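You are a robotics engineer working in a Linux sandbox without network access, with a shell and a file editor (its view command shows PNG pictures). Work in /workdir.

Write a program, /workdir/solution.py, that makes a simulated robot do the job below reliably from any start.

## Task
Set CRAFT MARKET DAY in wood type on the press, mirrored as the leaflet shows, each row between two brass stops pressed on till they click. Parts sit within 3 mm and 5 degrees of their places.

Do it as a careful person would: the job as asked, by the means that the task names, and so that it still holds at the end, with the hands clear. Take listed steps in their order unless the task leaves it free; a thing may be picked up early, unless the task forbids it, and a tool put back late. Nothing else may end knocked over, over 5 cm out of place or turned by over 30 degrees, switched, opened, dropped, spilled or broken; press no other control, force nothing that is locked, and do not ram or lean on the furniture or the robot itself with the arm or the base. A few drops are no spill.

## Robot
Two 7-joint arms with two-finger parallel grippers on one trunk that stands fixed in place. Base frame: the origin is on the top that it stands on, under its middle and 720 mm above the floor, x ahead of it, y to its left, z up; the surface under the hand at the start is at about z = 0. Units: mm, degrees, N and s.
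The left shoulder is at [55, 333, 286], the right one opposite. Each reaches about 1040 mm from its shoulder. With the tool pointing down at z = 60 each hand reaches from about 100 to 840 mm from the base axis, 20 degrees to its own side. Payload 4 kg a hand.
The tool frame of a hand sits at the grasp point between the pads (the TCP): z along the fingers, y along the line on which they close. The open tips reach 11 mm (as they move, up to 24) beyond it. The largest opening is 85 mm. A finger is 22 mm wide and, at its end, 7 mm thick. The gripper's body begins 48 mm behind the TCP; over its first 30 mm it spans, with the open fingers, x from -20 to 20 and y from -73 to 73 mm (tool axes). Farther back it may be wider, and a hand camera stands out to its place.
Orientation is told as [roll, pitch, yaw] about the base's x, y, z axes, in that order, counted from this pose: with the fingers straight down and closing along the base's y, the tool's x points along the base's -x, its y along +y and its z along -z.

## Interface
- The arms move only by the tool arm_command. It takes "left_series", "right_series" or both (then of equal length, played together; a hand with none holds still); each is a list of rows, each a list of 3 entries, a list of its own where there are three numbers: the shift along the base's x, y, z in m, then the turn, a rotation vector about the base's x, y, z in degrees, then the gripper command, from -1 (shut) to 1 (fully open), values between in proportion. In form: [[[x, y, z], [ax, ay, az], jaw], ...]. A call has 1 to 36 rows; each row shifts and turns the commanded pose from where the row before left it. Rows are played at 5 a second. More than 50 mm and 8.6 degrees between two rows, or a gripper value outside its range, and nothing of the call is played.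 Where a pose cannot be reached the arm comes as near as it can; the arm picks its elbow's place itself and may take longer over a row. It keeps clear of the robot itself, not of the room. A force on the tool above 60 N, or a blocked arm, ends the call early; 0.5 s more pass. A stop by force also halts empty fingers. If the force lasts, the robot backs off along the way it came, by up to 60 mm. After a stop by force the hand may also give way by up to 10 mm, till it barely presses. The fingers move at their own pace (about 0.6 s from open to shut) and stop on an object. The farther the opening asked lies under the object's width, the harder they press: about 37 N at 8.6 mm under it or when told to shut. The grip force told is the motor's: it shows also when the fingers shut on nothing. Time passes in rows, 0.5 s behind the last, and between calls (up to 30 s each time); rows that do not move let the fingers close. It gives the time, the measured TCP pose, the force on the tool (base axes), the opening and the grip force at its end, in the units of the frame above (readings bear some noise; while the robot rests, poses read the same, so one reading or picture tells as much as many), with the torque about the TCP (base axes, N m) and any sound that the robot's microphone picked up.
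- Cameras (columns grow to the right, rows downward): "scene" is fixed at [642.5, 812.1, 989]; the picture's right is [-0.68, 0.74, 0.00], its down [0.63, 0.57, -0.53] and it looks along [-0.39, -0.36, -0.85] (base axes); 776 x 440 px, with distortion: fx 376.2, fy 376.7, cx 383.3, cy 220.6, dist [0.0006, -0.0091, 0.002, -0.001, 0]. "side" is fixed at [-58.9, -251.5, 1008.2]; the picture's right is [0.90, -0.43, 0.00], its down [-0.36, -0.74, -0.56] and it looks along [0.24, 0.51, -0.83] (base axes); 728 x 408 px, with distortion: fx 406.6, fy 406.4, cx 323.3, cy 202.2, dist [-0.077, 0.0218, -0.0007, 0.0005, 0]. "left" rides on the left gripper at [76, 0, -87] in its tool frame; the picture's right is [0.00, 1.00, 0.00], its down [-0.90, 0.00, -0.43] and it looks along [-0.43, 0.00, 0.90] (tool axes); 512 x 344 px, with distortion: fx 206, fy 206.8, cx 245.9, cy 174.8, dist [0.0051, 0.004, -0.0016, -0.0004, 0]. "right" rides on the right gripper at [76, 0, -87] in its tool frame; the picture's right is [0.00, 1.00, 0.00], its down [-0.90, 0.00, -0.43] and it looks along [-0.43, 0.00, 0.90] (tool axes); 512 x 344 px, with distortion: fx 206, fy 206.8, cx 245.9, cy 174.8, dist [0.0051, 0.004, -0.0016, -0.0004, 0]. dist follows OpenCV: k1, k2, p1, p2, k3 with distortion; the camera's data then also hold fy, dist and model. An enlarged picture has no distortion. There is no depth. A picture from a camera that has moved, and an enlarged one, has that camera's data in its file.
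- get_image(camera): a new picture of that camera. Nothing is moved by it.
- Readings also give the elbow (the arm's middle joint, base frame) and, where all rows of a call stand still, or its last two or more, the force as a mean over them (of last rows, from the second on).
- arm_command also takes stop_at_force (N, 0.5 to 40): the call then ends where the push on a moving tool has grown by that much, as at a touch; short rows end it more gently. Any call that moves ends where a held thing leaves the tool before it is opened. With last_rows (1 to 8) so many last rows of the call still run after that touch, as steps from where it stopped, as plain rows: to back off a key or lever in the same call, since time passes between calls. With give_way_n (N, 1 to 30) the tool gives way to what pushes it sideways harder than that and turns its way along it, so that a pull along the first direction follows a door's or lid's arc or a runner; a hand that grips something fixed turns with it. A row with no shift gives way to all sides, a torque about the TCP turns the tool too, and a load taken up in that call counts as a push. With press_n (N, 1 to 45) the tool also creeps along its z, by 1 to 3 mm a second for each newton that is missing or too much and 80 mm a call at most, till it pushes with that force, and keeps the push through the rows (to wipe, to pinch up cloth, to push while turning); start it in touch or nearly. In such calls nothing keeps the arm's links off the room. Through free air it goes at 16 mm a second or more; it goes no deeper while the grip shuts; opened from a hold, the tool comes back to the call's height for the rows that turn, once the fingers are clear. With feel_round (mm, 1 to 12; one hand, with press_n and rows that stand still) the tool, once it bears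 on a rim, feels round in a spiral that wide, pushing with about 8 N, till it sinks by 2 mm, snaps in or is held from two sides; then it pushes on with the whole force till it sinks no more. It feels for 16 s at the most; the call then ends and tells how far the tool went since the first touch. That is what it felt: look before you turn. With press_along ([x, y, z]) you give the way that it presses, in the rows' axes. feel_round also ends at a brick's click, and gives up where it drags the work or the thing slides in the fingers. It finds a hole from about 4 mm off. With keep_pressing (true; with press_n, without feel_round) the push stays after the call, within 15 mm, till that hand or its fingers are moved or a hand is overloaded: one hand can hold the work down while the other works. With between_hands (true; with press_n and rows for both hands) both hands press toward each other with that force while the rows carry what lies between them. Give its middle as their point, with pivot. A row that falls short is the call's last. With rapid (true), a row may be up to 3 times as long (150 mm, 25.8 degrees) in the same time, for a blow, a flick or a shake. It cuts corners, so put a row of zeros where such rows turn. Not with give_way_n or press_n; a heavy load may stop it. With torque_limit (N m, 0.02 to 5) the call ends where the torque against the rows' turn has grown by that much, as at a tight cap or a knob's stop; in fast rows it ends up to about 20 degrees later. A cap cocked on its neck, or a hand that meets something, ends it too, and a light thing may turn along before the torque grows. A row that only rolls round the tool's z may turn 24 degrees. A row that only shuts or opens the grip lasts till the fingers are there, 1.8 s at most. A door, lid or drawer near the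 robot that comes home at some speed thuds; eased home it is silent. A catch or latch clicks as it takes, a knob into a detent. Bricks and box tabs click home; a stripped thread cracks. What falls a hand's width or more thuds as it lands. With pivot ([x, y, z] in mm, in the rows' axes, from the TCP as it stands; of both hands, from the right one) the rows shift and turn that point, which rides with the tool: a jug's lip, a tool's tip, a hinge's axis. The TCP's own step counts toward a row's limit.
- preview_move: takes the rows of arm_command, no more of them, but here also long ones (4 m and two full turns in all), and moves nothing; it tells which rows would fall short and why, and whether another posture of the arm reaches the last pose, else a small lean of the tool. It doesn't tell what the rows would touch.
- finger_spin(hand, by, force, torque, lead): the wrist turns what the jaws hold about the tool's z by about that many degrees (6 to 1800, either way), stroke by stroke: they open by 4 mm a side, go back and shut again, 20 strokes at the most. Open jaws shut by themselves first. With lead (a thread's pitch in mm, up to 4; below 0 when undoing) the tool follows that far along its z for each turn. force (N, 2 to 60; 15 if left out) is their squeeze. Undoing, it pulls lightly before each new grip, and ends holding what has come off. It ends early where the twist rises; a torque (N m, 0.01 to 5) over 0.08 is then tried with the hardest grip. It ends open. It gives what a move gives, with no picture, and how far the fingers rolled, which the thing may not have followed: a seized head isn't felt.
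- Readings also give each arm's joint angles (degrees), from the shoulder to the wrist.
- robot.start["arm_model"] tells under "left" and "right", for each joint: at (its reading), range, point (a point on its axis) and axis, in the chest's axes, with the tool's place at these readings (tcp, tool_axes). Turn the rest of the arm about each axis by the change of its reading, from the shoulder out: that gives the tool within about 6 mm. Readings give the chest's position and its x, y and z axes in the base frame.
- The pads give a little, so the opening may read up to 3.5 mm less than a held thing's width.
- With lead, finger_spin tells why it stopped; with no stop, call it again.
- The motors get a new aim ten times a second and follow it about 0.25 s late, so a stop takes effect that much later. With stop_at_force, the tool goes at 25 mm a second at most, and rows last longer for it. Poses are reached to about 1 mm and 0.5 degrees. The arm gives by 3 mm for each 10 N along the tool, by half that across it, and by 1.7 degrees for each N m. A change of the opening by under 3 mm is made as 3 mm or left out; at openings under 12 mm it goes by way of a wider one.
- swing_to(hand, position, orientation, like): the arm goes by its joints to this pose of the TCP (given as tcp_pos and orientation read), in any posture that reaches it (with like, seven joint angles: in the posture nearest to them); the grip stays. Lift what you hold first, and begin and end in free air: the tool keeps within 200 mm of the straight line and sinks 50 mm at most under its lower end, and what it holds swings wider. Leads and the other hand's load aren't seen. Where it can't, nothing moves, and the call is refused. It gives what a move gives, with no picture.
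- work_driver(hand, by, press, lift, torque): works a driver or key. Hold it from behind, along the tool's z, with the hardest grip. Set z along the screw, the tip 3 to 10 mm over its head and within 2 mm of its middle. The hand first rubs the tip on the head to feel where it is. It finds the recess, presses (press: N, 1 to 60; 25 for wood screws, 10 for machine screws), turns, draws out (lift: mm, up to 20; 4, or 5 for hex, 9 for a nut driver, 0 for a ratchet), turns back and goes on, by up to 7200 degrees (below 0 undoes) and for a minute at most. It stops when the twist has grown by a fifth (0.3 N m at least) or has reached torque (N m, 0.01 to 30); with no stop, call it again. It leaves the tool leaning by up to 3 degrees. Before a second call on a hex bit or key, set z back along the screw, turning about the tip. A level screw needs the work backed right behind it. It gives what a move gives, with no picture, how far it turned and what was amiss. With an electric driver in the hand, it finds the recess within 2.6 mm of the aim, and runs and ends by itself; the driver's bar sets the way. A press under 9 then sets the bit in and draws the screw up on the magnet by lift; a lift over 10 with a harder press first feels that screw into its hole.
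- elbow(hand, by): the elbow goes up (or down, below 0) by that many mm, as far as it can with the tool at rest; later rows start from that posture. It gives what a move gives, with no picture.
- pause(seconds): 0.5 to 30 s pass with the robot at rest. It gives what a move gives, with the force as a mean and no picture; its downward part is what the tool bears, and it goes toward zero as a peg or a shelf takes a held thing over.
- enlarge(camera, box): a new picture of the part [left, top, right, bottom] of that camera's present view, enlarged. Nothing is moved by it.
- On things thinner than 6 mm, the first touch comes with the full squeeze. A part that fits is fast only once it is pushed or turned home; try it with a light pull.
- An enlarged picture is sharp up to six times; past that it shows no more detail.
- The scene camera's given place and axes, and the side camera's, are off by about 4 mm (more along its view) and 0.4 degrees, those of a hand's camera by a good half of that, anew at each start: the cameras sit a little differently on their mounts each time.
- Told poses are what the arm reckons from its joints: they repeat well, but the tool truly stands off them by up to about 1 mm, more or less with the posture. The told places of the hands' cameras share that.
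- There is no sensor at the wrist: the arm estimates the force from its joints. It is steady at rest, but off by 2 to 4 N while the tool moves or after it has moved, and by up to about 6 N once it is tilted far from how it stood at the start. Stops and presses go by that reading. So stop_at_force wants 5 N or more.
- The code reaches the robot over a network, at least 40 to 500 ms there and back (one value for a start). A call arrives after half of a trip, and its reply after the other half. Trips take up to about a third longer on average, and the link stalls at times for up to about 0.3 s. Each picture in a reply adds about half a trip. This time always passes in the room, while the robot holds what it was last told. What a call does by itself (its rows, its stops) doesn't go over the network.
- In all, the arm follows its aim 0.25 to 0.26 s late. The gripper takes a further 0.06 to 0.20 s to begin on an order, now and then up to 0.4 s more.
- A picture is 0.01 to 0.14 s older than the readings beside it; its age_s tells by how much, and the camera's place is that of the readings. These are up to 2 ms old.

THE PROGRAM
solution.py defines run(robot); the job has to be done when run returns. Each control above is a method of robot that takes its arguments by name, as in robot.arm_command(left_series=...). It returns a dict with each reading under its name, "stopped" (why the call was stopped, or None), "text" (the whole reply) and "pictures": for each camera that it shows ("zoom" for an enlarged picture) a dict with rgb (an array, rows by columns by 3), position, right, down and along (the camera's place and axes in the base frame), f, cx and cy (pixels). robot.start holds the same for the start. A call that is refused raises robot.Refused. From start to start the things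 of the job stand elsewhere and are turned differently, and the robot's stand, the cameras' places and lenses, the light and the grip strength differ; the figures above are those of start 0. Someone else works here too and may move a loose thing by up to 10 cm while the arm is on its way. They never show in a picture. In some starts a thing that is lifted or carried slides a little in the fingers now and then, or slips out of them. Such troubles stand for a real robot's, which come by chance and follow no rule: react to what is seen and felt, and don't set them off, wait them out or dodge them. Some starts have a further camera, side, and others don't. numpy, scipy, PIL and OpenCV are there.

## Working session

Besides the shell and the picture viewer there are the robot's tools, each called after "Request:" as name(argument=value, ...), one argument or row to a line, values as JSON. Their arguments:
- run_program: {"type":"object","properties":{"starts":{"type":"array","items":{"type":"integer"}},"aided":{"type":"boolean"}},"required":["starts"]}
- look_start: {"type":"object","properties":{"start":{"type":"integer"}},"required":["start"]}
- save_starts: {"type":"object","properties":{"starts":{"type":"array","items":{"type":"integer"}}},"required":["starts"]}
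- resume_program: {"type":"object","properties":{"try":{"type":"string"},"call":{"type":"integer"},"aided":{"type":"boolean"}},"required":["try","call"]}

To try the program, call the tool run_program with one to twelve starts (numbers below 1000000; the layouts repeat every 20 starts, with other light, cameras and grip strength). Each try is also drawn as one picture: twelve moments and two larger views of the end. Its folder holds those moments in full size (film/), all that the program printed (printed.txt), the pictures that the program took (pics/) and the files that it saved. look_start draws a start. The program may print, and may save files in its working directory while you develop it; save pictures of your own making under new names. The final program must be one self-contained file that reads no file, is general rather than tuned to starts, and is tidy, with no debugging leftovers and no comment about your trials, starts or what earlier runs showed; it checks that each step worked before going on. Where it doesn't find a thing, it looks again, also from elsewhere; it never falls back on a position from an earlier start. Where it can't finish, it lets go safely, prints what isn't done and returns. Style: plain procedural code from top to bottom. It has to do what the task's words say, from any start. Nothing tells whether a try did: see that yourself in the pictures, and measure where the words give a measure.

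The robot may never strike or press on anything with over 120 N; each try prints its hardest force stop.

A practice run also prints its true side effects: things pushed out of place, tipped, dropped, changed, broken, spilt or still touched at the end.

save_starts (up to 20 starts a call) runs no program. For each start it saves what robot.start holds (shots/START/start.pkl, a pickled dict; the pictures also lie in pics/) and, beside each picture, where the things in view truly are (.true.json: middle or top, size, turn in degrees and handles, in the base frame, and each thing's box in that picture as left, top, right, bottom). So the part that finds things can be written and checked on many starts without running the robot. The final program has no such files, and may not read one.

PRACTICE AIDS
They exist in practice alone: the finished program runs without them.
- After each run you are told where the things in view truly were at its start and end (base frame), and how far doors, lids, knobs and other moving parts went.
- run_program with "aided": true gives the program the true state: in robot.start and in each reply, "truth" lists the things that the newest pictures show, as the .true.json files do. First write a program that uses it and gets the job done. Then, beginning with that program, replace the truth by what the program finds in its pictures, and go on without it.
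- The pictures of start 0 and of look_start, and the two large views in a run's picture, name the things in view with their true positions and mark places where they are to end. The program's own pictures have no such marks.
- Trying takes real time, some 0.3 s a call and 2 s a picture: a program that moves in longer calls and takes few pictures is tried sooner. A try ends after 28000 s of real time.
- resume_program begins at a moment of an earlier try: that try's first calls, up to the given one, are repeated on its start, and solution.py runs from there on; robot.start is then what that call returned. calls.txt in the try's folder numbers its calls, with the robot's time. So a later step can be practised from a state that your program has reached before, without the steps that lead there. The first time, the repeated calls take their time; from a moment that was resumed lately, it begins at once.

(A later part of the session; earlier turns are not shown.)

Request:
run_program(
  starts=[200,221,242,263,284,305,326,347,368,389,416,438],
)

```text
start 200: the program ran to its end; ended at 823 s after 712 calls; force stops 0; side effects: none; picture: runs/049_start200/film.png
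truly, at the start (base frame, mm): wooden letter c middle [113.0, 768.0, 12.0], turned -91.0 degrees; wooden letter r middle [326.0, -112.0, 12.0], turned 138.0 degrees; wooden letter a middle [372.0, 698.0, 12.0], turned -90.0 degrees; wooden letter f middle [232.0, -120.0, 12.0], turned -146.0 degrees; wooden letter t middle [231.0, 716.0, 12.0], turned -67.0 degrees; wooden letter m middle [186.0, -16.0, 12.0], turned -87.0 degrees; wooden letter a middle [293.0, 801.0, 12.0], turned -82.0 degrees; wooden letter r middle [303.0, -41.0, 12.0], turned -77.0 degrees; wooden letter k middle [215.0, 644.0, 12.0], turned 3.0 degrees; wooden letter e middle [477.0, 111.0, 12.0], turned -82.0 degrees; wooden letter t middle [297.0, 674.0, 12.0], turned 170.0 degrees; wooden letter d middle [225.0, 72.0, 12.0], turned -134.0 degrees; wooden letter a middle [77.0, 94.0, 12.0], turned -131.0 degrees; wooden letter y middle [124.0, 633.0, 12.0], turned 23.0 degrees; brass stop middle [141.0, 131.0, 7.0], turned -114.0 degrees; brass stop middle [281.0, 151.0, 7.0], turned -92.0 degrees
truly, at the end (base frame, mm): wooden letter c middle [362.0, 285.0, 32.0], turned -90.0 degrees; wooden letter r middle [362.0, 318.0, 32.0], turned -90.0 degrees; wooden letter a middle [362.0, 354.0, 32.0], turned -90.0 degrees; wooden letter f middle [362.0, 387.0, 32.0], turned -90.0 degrees; wooden letter t middle [290.0, 443.0, 32.0], turned -90.0 degrees; wooden letter m middle [290.0, 267.0, 32.0], turned -90.0 degrees; wooden letter a middle [218.0, 346.0, 32.0], turned -90.0 degrees; wooden letter r middle [290.0, 345.0, 32.0], turned -90.0 degrees; wooden letter k middle [290.0, 380.0, 32.0], turned -90.0 degrees; wooden letter e middle [290.0, 412.0, 32.0], turned -90.0 degrees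; wooden letter t middle [362.0, 415.0, 32.0], turned -90.0 degrees; wooden letter d middle [218.0, 309.0, 32.0], turned -90.0 degrees; wooden letter a middle [290.0, 309.0, 32.0], turned -90.0 degrees; wooden letter y middle [218.0, 388.0, 32.0], turned -90.0 degrees; brass stop middle [218.0, 281.0, 32.0], turned -100.0 degrees; brass stop middle [290.0, 233.0, 32.0], turned -93.0 degrees

start 221: the program ran to its end; ended at 859 s after 687 calls; force stops 0; side effects: none; picture: runs/049_start221/film.png
truly, at the start (base frame, mm): wooden letter c middle [31.0, 657.0, 12.0], turned -109.0 degrees; wooden letter r middle [241.0, -167.0, 12.0], turned -57.0 degrees; wooden letter a middle [309.0, 669.0, 12.0], turned -62.0 degrees; wooden letter f middle [115.0, -161.0, 12.0], turned -93.0 degrees; wooden letter t middle [31.0, 565.0, 12.0], turned -101.0 degrees; wooden letter m middle [72.0, -93.0, 12.0], turned -65.0 degrees; wooden letter a middle [326.0, 753.0, 12.0], turned -90.0 degrees; wooden letter r middle [297.0, -90.0, 12.0], turned 156.0 degrees; wooden letter k middle [230.0, 693.0, 12.0], turned -70.0 degrees; wooden letter e middle [446.0, 66.0, 12.0], turned -129.0 degrees; wooden letter t middle [312.0, 589.0, 12.0], turned -127.0 degrees; wooden letter d middle [214.0, -9.0, 12.0], turned -83.0 degrees; wooden letter a middle [107.0, 38.0, 12.0], turned -97.0 degrees; wooden letter y middle [131.0, 607.0, 12.0], turned -85.0 degrees; brass stop middle [179.0, 82.0, 7.0], turned -104.0 degrees; brass stop middle [226.0, 93.0, 7.0], turned -93.0 degrees
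truly, at the end (base frame, mm): wooden letter c middle [312.0, 235.0, 32.0], turned -90.0 degrees; wooden letter r middle [240.0, 296.0, 32.0], turned -90.0 degrees; wooden letter a middle [312.0, 304.0, 32.0], turned -90.0 degrees; wooden letter f middle [312.0, 338.0, 32.0], turned -90.0 degrees; wooden letter t middle [240.0, 392.0, 32.0], turned -90.0 degrees; wooden letter m middle [240.0, 216.0, 32.0], turned -90.0 degrees; wooden letter a middle [168.0, 296.0, 32.0], turned -90.0 degrees; wooden letter r middle [312.0, 267.0, 32.0], turned -90.0 degrees; wooden letter k middle [240.0, 331.0, 32.0], turned -90.0 degrees; wooden letter e middle [240.0, 364.0, 32.0], turned -90.0 degrees; wooden letter t middle [312.0, 365.0, 32.0], turned -90.0 degrees; wooden letter d middle [168.0, 259.0, 32.0], turned -90.0 degrees; wooden letter a middle [240.0, 260.0, 32.0], turned -90.0 degrees; wooden letter y middle [168.0, 336.0, 32.0], turned -90.0 degrees; brass stop middle [168.0, 231.0, 32.0], turned -119.0 degrees; brass stop middle [240.0, 183.0, 32.0], turned -138.0 degrees

start 242: the program ran to its end; ended at 1101 s after 699 calls; force stops 0; side effects: none; picture: runs/049_start242/film.png
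truly, at the start (base frame, mm): wooden letter c middle [91.0, 731.0, 12.0], turned 137.0 degrees; wooden letter r middle [373.0, -133.0, 12.0], turned -91.0 degrees; wooden letter a middle [360.0, 608.0, 12.0], turned -83.0 degrees; wooden letter f middle [235.0, -93.0, 12.0], turned -119.0 degrees; wooden letter t middle [92.0, 614.0, 12.0], turned -70.0 degrees; wooden letter m middle [119.0, 52.0, 12.0], turned -90.0 degrees; wooden letter a middle [319.0, 799.0, 12.0], turned -103.0 degrees; wooden letter r middle [258.0, 1.0, 12.0], turned -25.0 degrees; wooden letter k middle [296.0, 715.0, 12.0], turned -125.0 degrees; wooden letter e middle [369.0, -9.0, 12.0], turned -58.0 degrees; wooden letter t middle [268.0, 635.0, 12.0], turned -90.0 degrees; wooden letter d middle [408.0, 117.0, 12.0], turned -70.0 degrees; wooden letter a middle [194.0, 76.0, 12.0], turned -107.0 degrees; wooden letter y middle [193.0, 624.0, 12.0], turned -57.0 degrees; brass stop middle [136.0, 146.0, 7.0], turned -147.0 degrees; brass stop middle [260.0, 117.0, 7.0], turned -83.0 degrees
truly, at the end (base frame, mm): wooden letter c middle [362.0, 285.0, 32.0], turned -90.0 degrees; wooden letter r middle [290.0, 345.0, 32.0], turned -90.0 degrees; wooden letter a middle [362.0, 355.0, 32.0], turned -90.0 degrees; wooden letter f middle [362.0, 387.0, 32.0], turned -90.0 degrees; wooden letter t middle [362.0, 415.0, 32.0], turned -90.0 degrees; wooden letter m middle [290.0, 266.0, 32.0], turned -90.0 degrees; wooden letter a middle [218.0, 347.0, 32.0], turned -90.0 degrees; wooden letter r middle [362.0, 319.0, 32.0], turned -90.0 degrees; wooden letter k middle [290.0, 382.0, 32.0], turned -90.0 degrees; wooden letter e middle [290.0, 414.0, 32.0], turned -90.0 degrees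; wooden letter t middle [290.0, 442.0, 32.0], turned -90.0 degrees; wooden letter d middle [218.0, 309.0, 32.0], turned -90.0 degrees; wooden letter a middle [290.0, 309.0, 32.0], turned -90.0 degrees; wooden letter y middle [218.0, 387.0, 32.0], turned -90.0 degrees; brass stop middle [218.0, 281.0, 32.0], turned -146.0 degrees; brass stop middle [362.0, 260.0, 32.0], turned -144.0 degrees

start 263: the program ran to its end; ended at 1118 s after 731 calls; force stops 0; side effects: none; picture: runs/049_start263/film.png
truly, at the start (base frame, mm): wooden letter c middle [187.0, 831.0, 12.0], turned 133.0 degrees; wooden letter r middle [415.0, -60.0, 12.0], turned -89.0 degrees; wooden letter a middle [363.0, 664.0, 12.0], turned -93.0 degrees; wooden letter f middle [341.0, -124.0, 12.0], turned -124.0 degrees; wooden letter t middle [220.0, 704.0, 12.0], turned -59.0 degrees; wooden letter m middle [95.0, 77.0, 12.0], turned -106.0 degrees; wooden letter a middle [390.0, 795.0, 12.0], turned -99.0 degrees; wooden letter r middle [274.0, -30.0, 12.0], turned -69.0 degrees; wooden letter k middle [299.0, 763.0, 12.0], turned -101.0 degrees; wooden letter e middle [420.0, 56.0, 12.0], turned -123.0 degrees; wooden letter t middle [256.0, 636.0, 12.0], turned -67.0 degrees; wooden letter d middle [197.0, 115.0, 12.0], turned -108.0 degrees; wooden letter a middle [199.0, 51.0, 12.0], turned -102.0 degrees; wooden letter y middle [126.0, 565.0, 12.0], turned -110.0 degrees; brass stop middle [132.0, 193.0, 7.0], turned -87.0 degrees; brass stop middle [289.0, 149.0, 7.0], turned -83.0 degrees
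truly, at the end (base frame, mm): wooden letter c middle [362.0, 285.0, 32.0], turned -90.0 degrees; wooden letter r middle [362.0, 318.0, 32.0], turned -91.0 degrees; wooden letter a middle [362.0, 354.0, 32.0], turned -91.0 degrees; wooden letter f middle [362.0, 387.0, 32.0], turned -90.0 degrees; wooden letter t middle [290.0, 442.0, 32.0], turned -90.0 degrees; wooden letter m middle [290.0, 266.0, 32.0], turned -90.0 degrees; wooden letter a middle [218.0, 347.0, 32.0], turned -90.0 degrees; wooden letter r middle [290.0, 345.0, 32.0], turned -90.0 degrees; wooden letter k middle [290.0, 380.0, 32.0], turned -90.0 degrees; wooden letter e middle [290.0, 413.0, 32.0], turned -90.0 degrees; wooden letter t middle [362.0, 415.0, 32.0], turned -90.0 degrees; wooden letter d middle [218.0, 309.0, 32.0], turned -90.0 degrees; wooden letter a middle [290.0, 309.0, 32.0], turned -90.0 degrees; wooden letter y middle [218.0, 387.0, 32.0], turned -90.0 degrees; brass stop middle [362.0, 260.0, 32.0], turned 4.0 degrees; brass stop middle [290.0, 233.0, 32.0], turned -113.0 degrees

start 284: the program ran to its end; ended at 1035 s after 683 calls; force stops 0; side effects: none; picture: runs/049_start284/film.png
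truly, at the start (base frame, mm): wooden letter c middle [61.0, 766.0, 12.0], turned -161.0 degrees; wooden letter r middle [366.0, -29.0, 12.0], turned -68.0 degrees; wooden letter a middle [371.0, 670.0, 12.0], turned -106.0 degrees; wooden letter f middle [229.0, -57.0, 12.0], turned -60.0 degrees; wooden letter t middle [250.0, 702.0, 12.0], turned 127.0 degrees; wooden letter m middle [122.0, -41.0, 12.0], turned -66.0 degrees; wooden letter a middle [256.0, 810.0, 12.0], turned 43.0 degrees; wooden letter r middle [242.0, 45.0, 12.0], turned -167.0 degrees; wooden letter k middle [346.0, 734.0, 12.0], turned -80.0 degrees; wooden letter e middle [426.0, 40.0, 12.0], turned 15.0 degrees; wooden letter t middle [211.0, 637.0, 12.0], turned -95.0 degrees; wooden letter d middle [405.0, 116.0, 12.0], turned -74.0 degrees; wooden letter a middle [120.0, 64.0, 12.0], turned 119.0 degrees; wooden letter y middle [101.0, 615.0, 12.0], turned -95.0 degrees; brass stop middle [179.0, 124.0, 7.0], turned -74.0 degrees; brass stop middle [276.0, 109.0, 7.0], turned -123.0 degrees
truly, at the end (base frame, mm): wooden letter c middle [362.0, 286.0, 32.0], turned -90.0 degrees; wooden letter r middle [362.0, 319.0, 32.0], turned -90.0 degrees; wooden letter a middle [218.0, 347.0, 32.0], turned -90.0 degrees; wooden letter f middle [362.0, 387.0, 32.0], turned -90.0 degrees; wooden letter t middle [362.0, 414.0, 32.0], turned -90.0 degrees; wooden letter m middle [290.0, 266.0, 32.0], turned -90.0 degrees; wooden letter a middle [362.0, 355.0, 32.0], turned -90.0 degrees; wooden letter r middle [290.0, 346.0, 32.0], turned -90.0 degrees; wooden letter k middle [290.0, 381.0, 32.0], turned -90.0 degrees; wooden letter e middle [290.0, 414.0, 32.0], turned -90.0 degrees;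 wooden letter t middle [290.0, 442.0, 32.0], turned -90.0 degrees; wooden letter d middle [218.0, 309.0, 32.0], turned -90.0 degrees; wooden letter a middle [290.0, 309.0, 32.0], turned -90.0 degrees; wooden letter y middle [218.0, 387.0, 32.0], turned -90.0 degrees; brass stop middle [290.0, 233.0, 32.0], turned -44.0 degrees; brass stop middle [362.0, 260.0, 32.0], turned -63.0 degrees

start 305: the program ran to its end; ended at 1243 s after 818 calls; force stops 0; side effects: none; picture: runs/049_start305/film.png
truly, at the start (base frame, mm): wooden letter c middle [174.0, 763.0, 12.0], turned -53.0 degrees; wooden letter r middle [306.0, -113.0, 12.0], turned -40.0 degrees; wooden letter a middle [376.0, 640.0, 12.0], turned -109.0 degrees; wooden letter f middle [223.0, -198.0, 12.0], turned -73.0 degrees; wooden letter t middle [54.0, 654.0, 12.0], turned -95.0 degrees; wooden letter m middle [134.0, -60.0, 12.0], turned -101.0 degrees; wooden letter a middle [266.0, 772.0, 12.0], turned -54.0 degrees; wooden letter r middle [224.0, -109.0, 12.0], turned -111.0 degrees; wooden letter k middle [274.0, 697.0, 12.0], turned -66.0 degrees; wooden letter e middle [413.0, -5.0, 12.0], turned -80.0 degrees; wooden letter t middle [156.0, 582.0, 12.0], turned -72.0 degrees; wooden letter d middle [247.0, 32.0, 12.0], turned -109.0 degrees; wooden letter a middle [126.0, 4.0, 12.0], turned -85.0 degrees; wooden letter y middle [17.0, 531.0, 12.0], turned -86.0 degrees; brass stop middle [144.0, 68.0, 7.0], turned -156.0 degrees; brass stop middle [210.0, 92.0, 7.0], turned -80.0 degrees
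truly, at the end (base frame, mm): wooden letter c middle [312.0, 235.0, 32.0], turned -90.0 degrees; wooden letter r middle [312.0, 268.0, 32.0], turned -90.0 degrees; wooden letter a middle [168.0, 296.0, 32.0], turned -90.0 degrees; wooden letter f middle [312.0, 336.0, 32.0], turned -90.0 degrees; wooden letter t middle [240.0, 392.0, 32.0], turned -90.0 degrees; wooden letter m middle [240.0, 216.0, 32.0], turned -90.0 degrees; wooden letter a middle [312.0, 304.0, 32.0], turned -90.0 degrees; wooden letter r middle [240.0, 295.0, 32.0], turned -90.0 degrees; wooden letter k middle [240.0, 330.0, 32.0], turned -90.0 degrees; wooden letter e middle [240.0, 364.0, 32.0], turned -90.0 degrees; wooden letter t middle [312.0, 365.0, 32.0], turned -90.0 degrees; wooden letter d middle [168.0, 259.0, 32.0], turned -90.0 degrees; wooden letter a middle [240.0, 259.0, 32.0], turned -90.0 degrees; wooden letter y middle [168.0, 336.0, 32.0], turned -90.0 degrees; brass stop middle [312.0, 210.0, 32.0], turned 100.0 degrees; brass stop middle [240.0, 183.0, 32.0], turned -95.0 degrees

start 326: the program ran to its end; ended at 911 s after 686 calls; force stops 0; side effects: none; picture: runs/049_start326/film.png
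truly, at the start (base frame, mm): wooden letter c middle [184.0, 101.0, 12.0], turned -78.0 degrees; wooden letter r middle [332.0, -833.0, 12.0], turned -90.0 degrees; wooden letter a middle [361.0, -16.0, 12.0], turned -67.0 degrees; wooden letter f middle [200.0, -856.0, 12.0], turned -106.0 degrees; wooden letter t middle [241.0, 5.0, 12.0], turned -109.0 degrees; wooden letter m middle [124.0, -716.0, 12.0], turned -63.0 degrees; wooden letter a middle [292.0, 135.0, 12.0], turned -87.0 degrees; wooden letter r middle [242.0, -736.0, 12.0], turned -117.0 degrees; wooden letter k middle [213.0, -52.0, 12.0], turned -89.0 degrees; wooden letter e middle [319.0, -655.0, 12.0], turned -103.0 degrees; wooden letter t middle [325.0, -130.0, 12.0], turned -80.0 degrees; wooden letter d middle [391.0, -603.0, 12.0], turned -95.0 degrees; wooden letter a middle [110.0, -617.0, 12.0], turned -97.0 degrees; wooden letter y middle [101.0, -192.0, 12.0], turned -60.0 degrees; brass stop middle [120.0, -565.0, 7.0], turned -105.0 degrees; brass stop middle [224.0, -582.0, 7.0], turned -78.0 degrees
truly, at the end (base frame, mm): wooden letter c middle [362.0, -415.0, 32.0], turned -90.0 degrees; wooden letter r middle [290.0, -355.0, 32.0], turned -90.0 degrees; wooden letter a middle [362.0, -345.0, 32.0], turned -90.0 degrees; wooden letter f middle [362.0, -312.0, 32.0], turned -90.0 degrees; wooden letter t middle [290.0, -258.0, 32.0], turned -90.0 degrees; wooden letter m middle [290.0, -434.0, 32.0], turned -90.0 degrees; wooden letter a middle [218.0, -354.0, 32.0], turned -90.0 degrees; wooden letter r middle [362.0, -381.0, 32.0], turned -90.0 degrees; wooden letter k middle [290.0, -318.0, 32.0], turned -90.0 degrees; wooden letter e middle [290.0, -286.0, 32.0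], turned -90.0 degrees; wooden letter t middle [362.0, -285.0, 32.0], turned -90.0 degrees; wooden letter d middle [218.0, -391.0, 32.0], turned -90.0 degrees; wooden letter a middle [290.0, -392.0, 32.0], turned -91.0 degrees; wooden letter y middle [218.0, -313.0, 32.0], turned -90.0 degrees; brass stop middle [218.0, -419.0, 32.0], turned -105.0 degrees; brass stop middle [290.0, -467.0, 32.0], turned -48.0 degrees

start 347: the program ran to its end; ended at 1201 s after 767 calls; force stops 0; side effects: none; picture: runs/049_start347/film.png
truly, at the start (base frame, mm): wooden letter c middle [278.0, 792.0, 12.0], turned -35.0 degrees; wooden letter r middle [252.0, -179.0, 12.0], turned -93.0 degrees; wooden letter a middle [331.0, 519.0, 12.0], turned -69.0 degrees; wooden letter f middle [234.0, -45.0, 12.0], turned -65.0 degrees; wooden letter t middle [175.0, 673.0, 12.0], turned -116.0 degrees; wooden letter m middle [143.0, -72.0, 12.0], turned -74.0 degrees; wooden letter a middle [328.0, 668.0, 12.0], turned -93.0 degrees; wooden letter r middle [347.0, -116.0, 12.0], turned -102.0 degrees; wooden letter k middle [251.0, 685.0, 12.0], turned -100.0 degrees; wooden letter e middle [383.0, -13.0, 12.0], turned -58.0 degrees; wooden letter t middle [168.0, 585.0, 12.0], turned -73.0 degrees; wooden letter d middle [201.0, 40.0, 12.0], turned -88.0 degrees; wooden letter a middle [98.0, 58.0, 12.0], turned -92.0 degrees; wooden letter y middle [77.0, 601.0, 12.0], turned -97.0 degrees; brass stop middle [78.0, 110.0, 7.0], turned -81.0 degrees; brass stop middle [256.0, 68.0, 7.0], turned -88.0 degrees
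truly, at the end (base frame, mm): wooden letter c middle [312.0, 236.0, 32.0], turned -90.0 degrees; wooden letter r middle [240.0, 295.0, 32.0], turned -90.0 degrees; wooden letter a middle [240.0, 258.0, 32.0], turned -90.0 degrees; wooden letter f middle [312.0, 336.0, 32.0], turned -90.0 degrees; wooden letter t middle [240.0, 392.0, 32.0], turned -90.0 degrees; wooden letter m middle [240.0, 216.0, 32.0], turned -90.0 degrees; wooden letter a middle [168.0, 296.0, 32.0], turned -90.0 degrees; wooden letter r middle [312.0, 268.0, 32.0], turned -90.0 degrees; wooden letter k middle [240.0, 330.0, 32.0], turned -90.0 degrees; wooden letter e middle [240.0, 363.0, 32.0], turned -90.0 degrees; wooden letter t middle [312.0, 364.0, 32.0], turned -90.0 degrees; wooden letter d middle [168.0, 259.0, 32.0], turned -90.0 degrees; wooden letter a middle [312.0, 304.0, 32.0], turned -90.0 degrees; wooden letter y middle [168.0, 336.0, 32.0], turned -90.0 degrees; brass stop middle [168.0, 231.0, 32.0], turned -81.0 degrees; brass stop middle [240.0, 183.0, 32.0], turned -133.0 degrees

start 368: the program ran to its end; ended at 830 s after 669 calls; force stops 0; side effects: none; picture: runs/049_start368/film.png
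truly, at the start (base frame, mm): wooden letter c middle [206.0, 774.0, 12.0], turned -117.0 degrees; wooden letter r middle [403.0, -110.0, 12.0], turned -82.0 degrees; wooden letter a middle [380.0, 693.0, 12.0], turned -108.0 degrees; wooden letter f middle [241.0, -137.0, 12.0], turned 21.0 degrees; wooden letter t middle [101.0, 688.0, 12.0], turned -115.0 degrees; wooden letter m middle [103.0, 111.0, 12.0], turned -96.0 degrees; wooden letter a middle [359.0, 827.0, 12.0], turned 69.0 degrees; wooden letter r middle [212.0, -28.0, 12.0], turned -114.0 degrees; wooden letter k middle [185.0, 653.0, 12.0], turned -69.0 degrees; wooden letter e middle [415.0, 6.0, 12.0], turned -126.0 degrees; wooden letter t middle [327.0, 625.0, 12.0], turned -99.0 degrees; wooden letter d middle [231.0, 56.0, 12.0], turned -90.0 degrees; wooden letter a middle [91.0, 188.0, 12.0], turned -102.0 degrees; wooden letter y middle [133.0, 583.0, 12.0], turned -75.0 degrees; brass stop middle [226.0, 121.0, 7.0], turned 157.0 degrees; brass stop middle [389.0, 105.0, 7.0], turned -64.0 degrees
truly, at the end (base frame, mm): wooden letter c middle [362.0, 285.0, 32.0], turned -90.0 degrees; wooden letter r middle [362.0, 317.0, 32.0], turned -90.0 degrees; wooden letter a middle [218.0, 346.0, 32.0], turned -90.0 degrees; wooden letter f middle [362.0, 388.0, 32.0], turned -90.0 degrees; wooden letter t middle [290.0, 442.0, 32.0], turned -90.0 degrees; wooden letter m middle [290.0, 266.0, 32.0], turned -90.0 degrees; wooden letter a middle [362.0, 353.0, 32.0], turned -90.0 degrees; wooden letter r middle [290.0, 345.0, 32.0], turned -91.0 degrees; wooden letter k middle [290.0, 380.0, 32.0], turned -91.0 degrees; wooden letter e middle [290.0, 412.0, 32.0], turned -90.0 degrees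; wooden letter t middle [362.0, 415.0, 32.0], turned -90.0 degrees; wooden letter d middle [218.0, 309.0, 32.0], turned -90.0 degrees; wooden letter a middle [290.0, 309.0, 32.0], turned -90.0 degrees; wooden letter y middle [218.0, 387.0, 32.0], turned -90.0 degrees; brass stop middle [218.0, 281.0, 32.0], turned -172.0 degrees; brass stop middle [362.0, 260.0, 32.0], turned -64.0 degrees

start 389: the program ran to its end; ended at 1006 s after 687 calls; force stops 0; side effects: none; picture: runs/049_start389/film.png
truly, at the start (base frame, mm): wooden letter c middle [194.0, 817.0, 12.0], turned -109.0 degrees; wooden letter r middle [402.0, -48.0, 12.0], turned -119.0 degrees; wooden letter a middle [393.0, 697.0, 12.0], turned -120.0 degrees; wooden letter f middle [164.0, -99.0, 12.0], turned -87.0 degrees; wooden letter t middle [176.0, 747.0, 12.0], turned -105.0 degrees; wooden letter m middle [174.0, -19.0, 12.0], turned -115.0 degrees; wooden letter a middle [280.0, 793.0, 12.0], turned -127.0 degrees; wooden letter r middle [293.0, -11.0, 12.0], turned -100.0 degrees; wooden letter k middle [282.0, 699.0, 12.0], turned -92.0 degrees; wooden letter e middle [469.0, 58.0, 12.0], turned -81.0 degrees; wooden letter t middle [209.0, 680.0, 12.0], turned -104.0 degrees; wooden letter d middle [243.0, 50.0, 12.0], turned -99.0 degrees; wooden letter a middle [75.0, 88.0, 12.0], turned 83.0 degrees; wooden letter y middle [135.0, 659.0, 12.0], turned -78.0 degrees; brass stop middle [139.0, 154.0, 7.0], turned 56.0 degrees; brass stop middle [282.0, 128.0, 7.0], turned -80.0 degrees
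truly, at the end (base frame, mm): wooden letter c middle [362.0, 285.0, 32.0], turned -90.0 degrees; wooden letter r middle [362.0, 318.0, 32.0], turned -90.0 degrees; wooden letter a middle [362.0, 355.0, 32.0], turned -90.0 degrees; wooden letter f middle [362.0, 388.0, 32.0], turned -90.0 degrees; wooden letter t middle [290.0, 442.0, 32.0], turned -90.0 degrees; wooden letter m middle [290.0, 266.0, 32.0], turned -90.0 degrees; wooden letter a middle [218.0, 347.0, 32.0], turned -90.0 degrees; wooden letter r middle [290.0, 345.0, 32.0], turned -90.0 degrees; wooden letter k middle [290.0, 382.0, 32.0], turned -90.0 degrees; wooden letter e middle [290.0, 414.0, 32.0], turned -90.0 degrees; wooden letter t middle [362.0, 415.0, 32.0], turned -90.0 degrees; wooden letter d middle [218.0, 310.0, 32.0], turned -90.0 degrees; wooden letter a middle [290.0, 309.0, 32.0], turned -90.0 degrees; wooden letter y middle [218.0, 387.0, 32.0], turned -90.0 degrees; brass stop middle [218.0, 281.0, 32.0], turned -64.0 degrees; brass stop middle [290.0, 233.0, 32.0], turned -155.0 degrees

start 416: the program ran to its end; ended at 1078 s after 834 calls; force stops 0; side effects: none; picture: runs/049_start416/film.png
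truly, at the start (base frame, mm): wooden letter c middle [686.0, 187.0, 12.0], turned 170.0 degrees; wooden letter r middle [-122.0, -30.0, 12.0], turned -143.0 degrees; wooden letter a middle [655.0, -56.0, 12.0], turned -121.0 degrees; wooden letter f middle [-84.0, 136.0, 12.0], turned 178.0 degrees; wooden letter t middle [777.0, 17.0, 12.0], turned -171.0 degrees; wooden letter m middle [88.0, 155.0, 12.0], turned 171.0 degrees; wooden letter a middle [816.0, -68.0, 12.0], turned -177.0 degrees; wooden letter r middle [-12.0, 120.0, 12.0], turned -157.0 degrees; wooden letter k middle [739.0, -68.0, 12.0], turned 48.0 degrees; wooden letter e middle [78.0, -185.0, 12.0], turned 168.0 degrees; wooden letter t middle [669.0, 78.0, 12.0], turned -175.0 degrees; wooden letter d middle [96.0, -5.0, 12.0], turned 138.0 degrees; wooden letter a middle [71.0, 80.0, 12.0], turned -51.0 degrees; wooden letter y middle [593.0, 199.0, 12.0], turned 179.0 degrees; brass stop middle [166.0, 167.0, 7.0], turned -164.0 degrees; brass stop middle [150.0, 51.0, 7.0], turned 180.0 degrees
truly, at the end (base frame, mm): wooden letter c middle [285.0, -62.0, 32.0], turned -180.0 degrees; wooden letter r middle [346.0, 10.0, 32.0], turned -180.0 degrees; wooden letter a middle [356.0, -62.0, 32.0], turned -180.0 degrees; wooden letter f middle [388.0, -62.0, 32.0], turned -180.0 degrees; wooden letter t middle [442.0, 10.0, 32.0], turned -180.0 degrees; wooden letter m middle [266.0, 10.0, 32.0], turned 180.0 degrees; wooden letter a middle [347.0, 82.0, 32.0], turned 180.0 degrees; wooden letter r middle [319.0, -62.0, 32.0], turned 180.0 degrees; wooden letter k middle [381.0, 10.0, 32.0], turned -180.0 degrees; wooden letter e middle [413.0, 10.0, 32.0], turned -180.0 degrees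; wooden letter t middle [415.0, -62.0, 32.0], turned -180.0 degrees; wooden letter d middle [309.0, 82.0, 32.0], turned -180.0 degrees; wooden letter a middle [309.0, 10.0, 32.0], turned 180.0 degrees; wooden letter y middle [387.0, 82.0, 32.0], turned 180.0 degrees; brass stop middle [233.0, 10.0, 32.0], turned 167.0 degrees; brass stop middle [260.0, -62.0, 32.0], turned 165.0 degrees

start 438: the program ran to its end; ended at 1263 s after 818 calls; force stops 0; side effects: none; picture: runs/049_start438/film.png
truly, at the start (base frame, mm): wooden letter c middle [817.0, 112.0, 12.0], turned 161.0 degrees; wooden letter r middle [-55.0, -101.0, 12.0], turned -163.0 degrees; wooden letter a middle [582.0, 19.0, 12.0], turned 176.0 degrees; wooden letter f middle [-123.0, 12.0, 12.0], turned 163.0 degrees; wooden letter t middle [745.0, 83.0, 12.0], turned -105.0 degrees; wooden letter m middle [-20.0, 187.0, 12.0], turned 166.0 degrees; wooden letter a middle [821.0, -61.0, 12.0], turned 161.0 degrees; wooden letter r middle [-33.0, 112.0, 12.0], turned 164.0 degrees; wooden letter k middle [753.0, 1.0, 12.0], turned 165.0 degrees; wooden letter e middle [40.0, -87.0, 12.0], turned 93.0 degrees; wooden letter t middle [593.0, 113.0, 12.0], turned -163.0 degrees; wooden letter d middle [126.0, -29.0, 12.0], turned 171.0 degrees; wooden letter a middle [62.0, 167.0, 12.0], turned -172.0 degrees; wooden letter y middle [633.0, 215.0, 12.0], turned 166.0 degrees; brass stop middle [138.0, 184.0, 7.0], turned 143.0 degrees; brass stop middle [140.0, -91.0, 7.0], turned -153.0 degrees
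truly, at the end (base frame, mm): wooden letter c middle [285.0, -62.0, 32.0], turned 180.0 degrees; wooden letter r middle [347.0, 10.0, 32.0], turned 180.0 degrees; wooden letter a middle [355.0, -62.0, 32.0], turned -179.0 degrees; wooden letter f middle [388.0, -62.0, 32.0], turned 180.0 degrees; wooden letter t middle [443.0, 10.0, 32.0], turned -180.0 degrees; wooden letter m middle [267.0, 10.0, 32.0], turned 180.0 degrees; wooden letter a middle [347.0, 82.0, 32.0], turned -180.0 degrees; wooden letter r middle [319.0, -62.0, 32.0], turned 180.0 degrees; wooden letter k middle [382.0, 10.0, 32.0], turned 180.0 degrees; wooden letter e middle [414.0, 10.0, 32.0], turned -180.0 degrees; wooden letter t middle [415.0, -62.0, 32.0], turned -180.0 degrees; wooden letter d middle [310.0, 82.0, 32.0], turned -180.0 degrees; wooden letter a middle [310.0, 10.0, 32.0], turned -180.0 degrees; wooden letter y middle [388.0, 82.0, 32.0], turned -180.0 degrees; brass stop middle [418.0, 82.0, 32.0], turned 159.0 degrees; brass stop middle [260.0, -62.0, 32.0], turned -62.0 degrees
```

```bash
cd /workdir && cmp solution.py runs/049_start200/solution.py && echo same; head -3 runs/049_start200/calls.txt | cut -c1-200; ls runs/049_start200 runs/049_start200/film; ls runs/049_start200/pics | tail -3; for s in 200 221 242 263 284 305 326 347 368 389 416 438; do d=runs/049_start$s; echo "$s printed $(wc -c < $d/printed.txt) pauses $(grep -c pause $d/calls.txt) snaps $(grep -c snap $d/calls.txt) thuds $(grep -c thud $d/calls.txt) swings $(grep -c swing $d/calls.txt)"; done
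```

```text
same
1 1.9 s preview_move
2 4.5 s arm_command
3 7.0 s arm_command
runs/049_start200:
calls.txt
film
film.png
pics
printed.txt
solution.py

runs/049_start200/film:
00_0s.png
01_37s.png
02_75s.png
03_110s.png
04_152s.png
05_213s.png
06_266s.png
07_367s.png
08_506s.png
09_625s.png
10_734s.png
11_823s.png
758_zoom.png
764_zoom.json
764_zoom.png
200 printed 0 pauses 0 snaps 0 thuds 0 swings 0
221 printed 0 pauses 0 snaps 0 thuds 0 swings 0
242 printed 0 pauses 0 snaps 0 thuds 0 swings 0
263 printed 0 pauses 0 snaps 0 thuds 0 swings 0
284 printed 0 pauses 0 snaps 0 thuds 0 swings 0
305 printed 0 pauses 0 snaps 0 thuds 0 swings 0
326 printed 0 pauses 0 snaps 0 thuds 0 swings 0
347 printed 0 pauses 1 snaps 0 thuds 0 swings 0
368 printed 0 pauses 0 snaps 0 thuds 0 swings 0
389 printed 0 pauses 0 snaps 0 thuds 0 swings 0
416 printed 0 pauses 1 snaps 0 thuds 0 swings 0
438 printed 0 pauses 0 snaps 0 thuds 0 swings 0
```

```bash
cd /workdir && cat > dev/endsheet.py <<'E'
import sys,glob,cv2,numpy as np
run=sys.argv[1];ims=[]
for s in sys.argv[2:]:
    f=sorted(glob.glob(f'runs/{run}_start{s}/pics/*_zoom.png'),key=lambda p:int(p.split('/')[-1].split('_')[0]))[-1]
    im=cv2.resize(cv2.imread(f),(440,296),interpolation=cv2.INTER_AREA);cv2.putText(im,s,(5,22),0,.8,(0,255,255),2);ims.append(im)
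cv2.imwrite('dev/a.png',np.vstack([np.hstack(ims[i:i+3]) for i in range(0,len(ims),3)]))
E
python3 dev/endsheet.py 049 200 221 242 263 284 305 326 347 368 389 416 438
```

```text
(no output)
```

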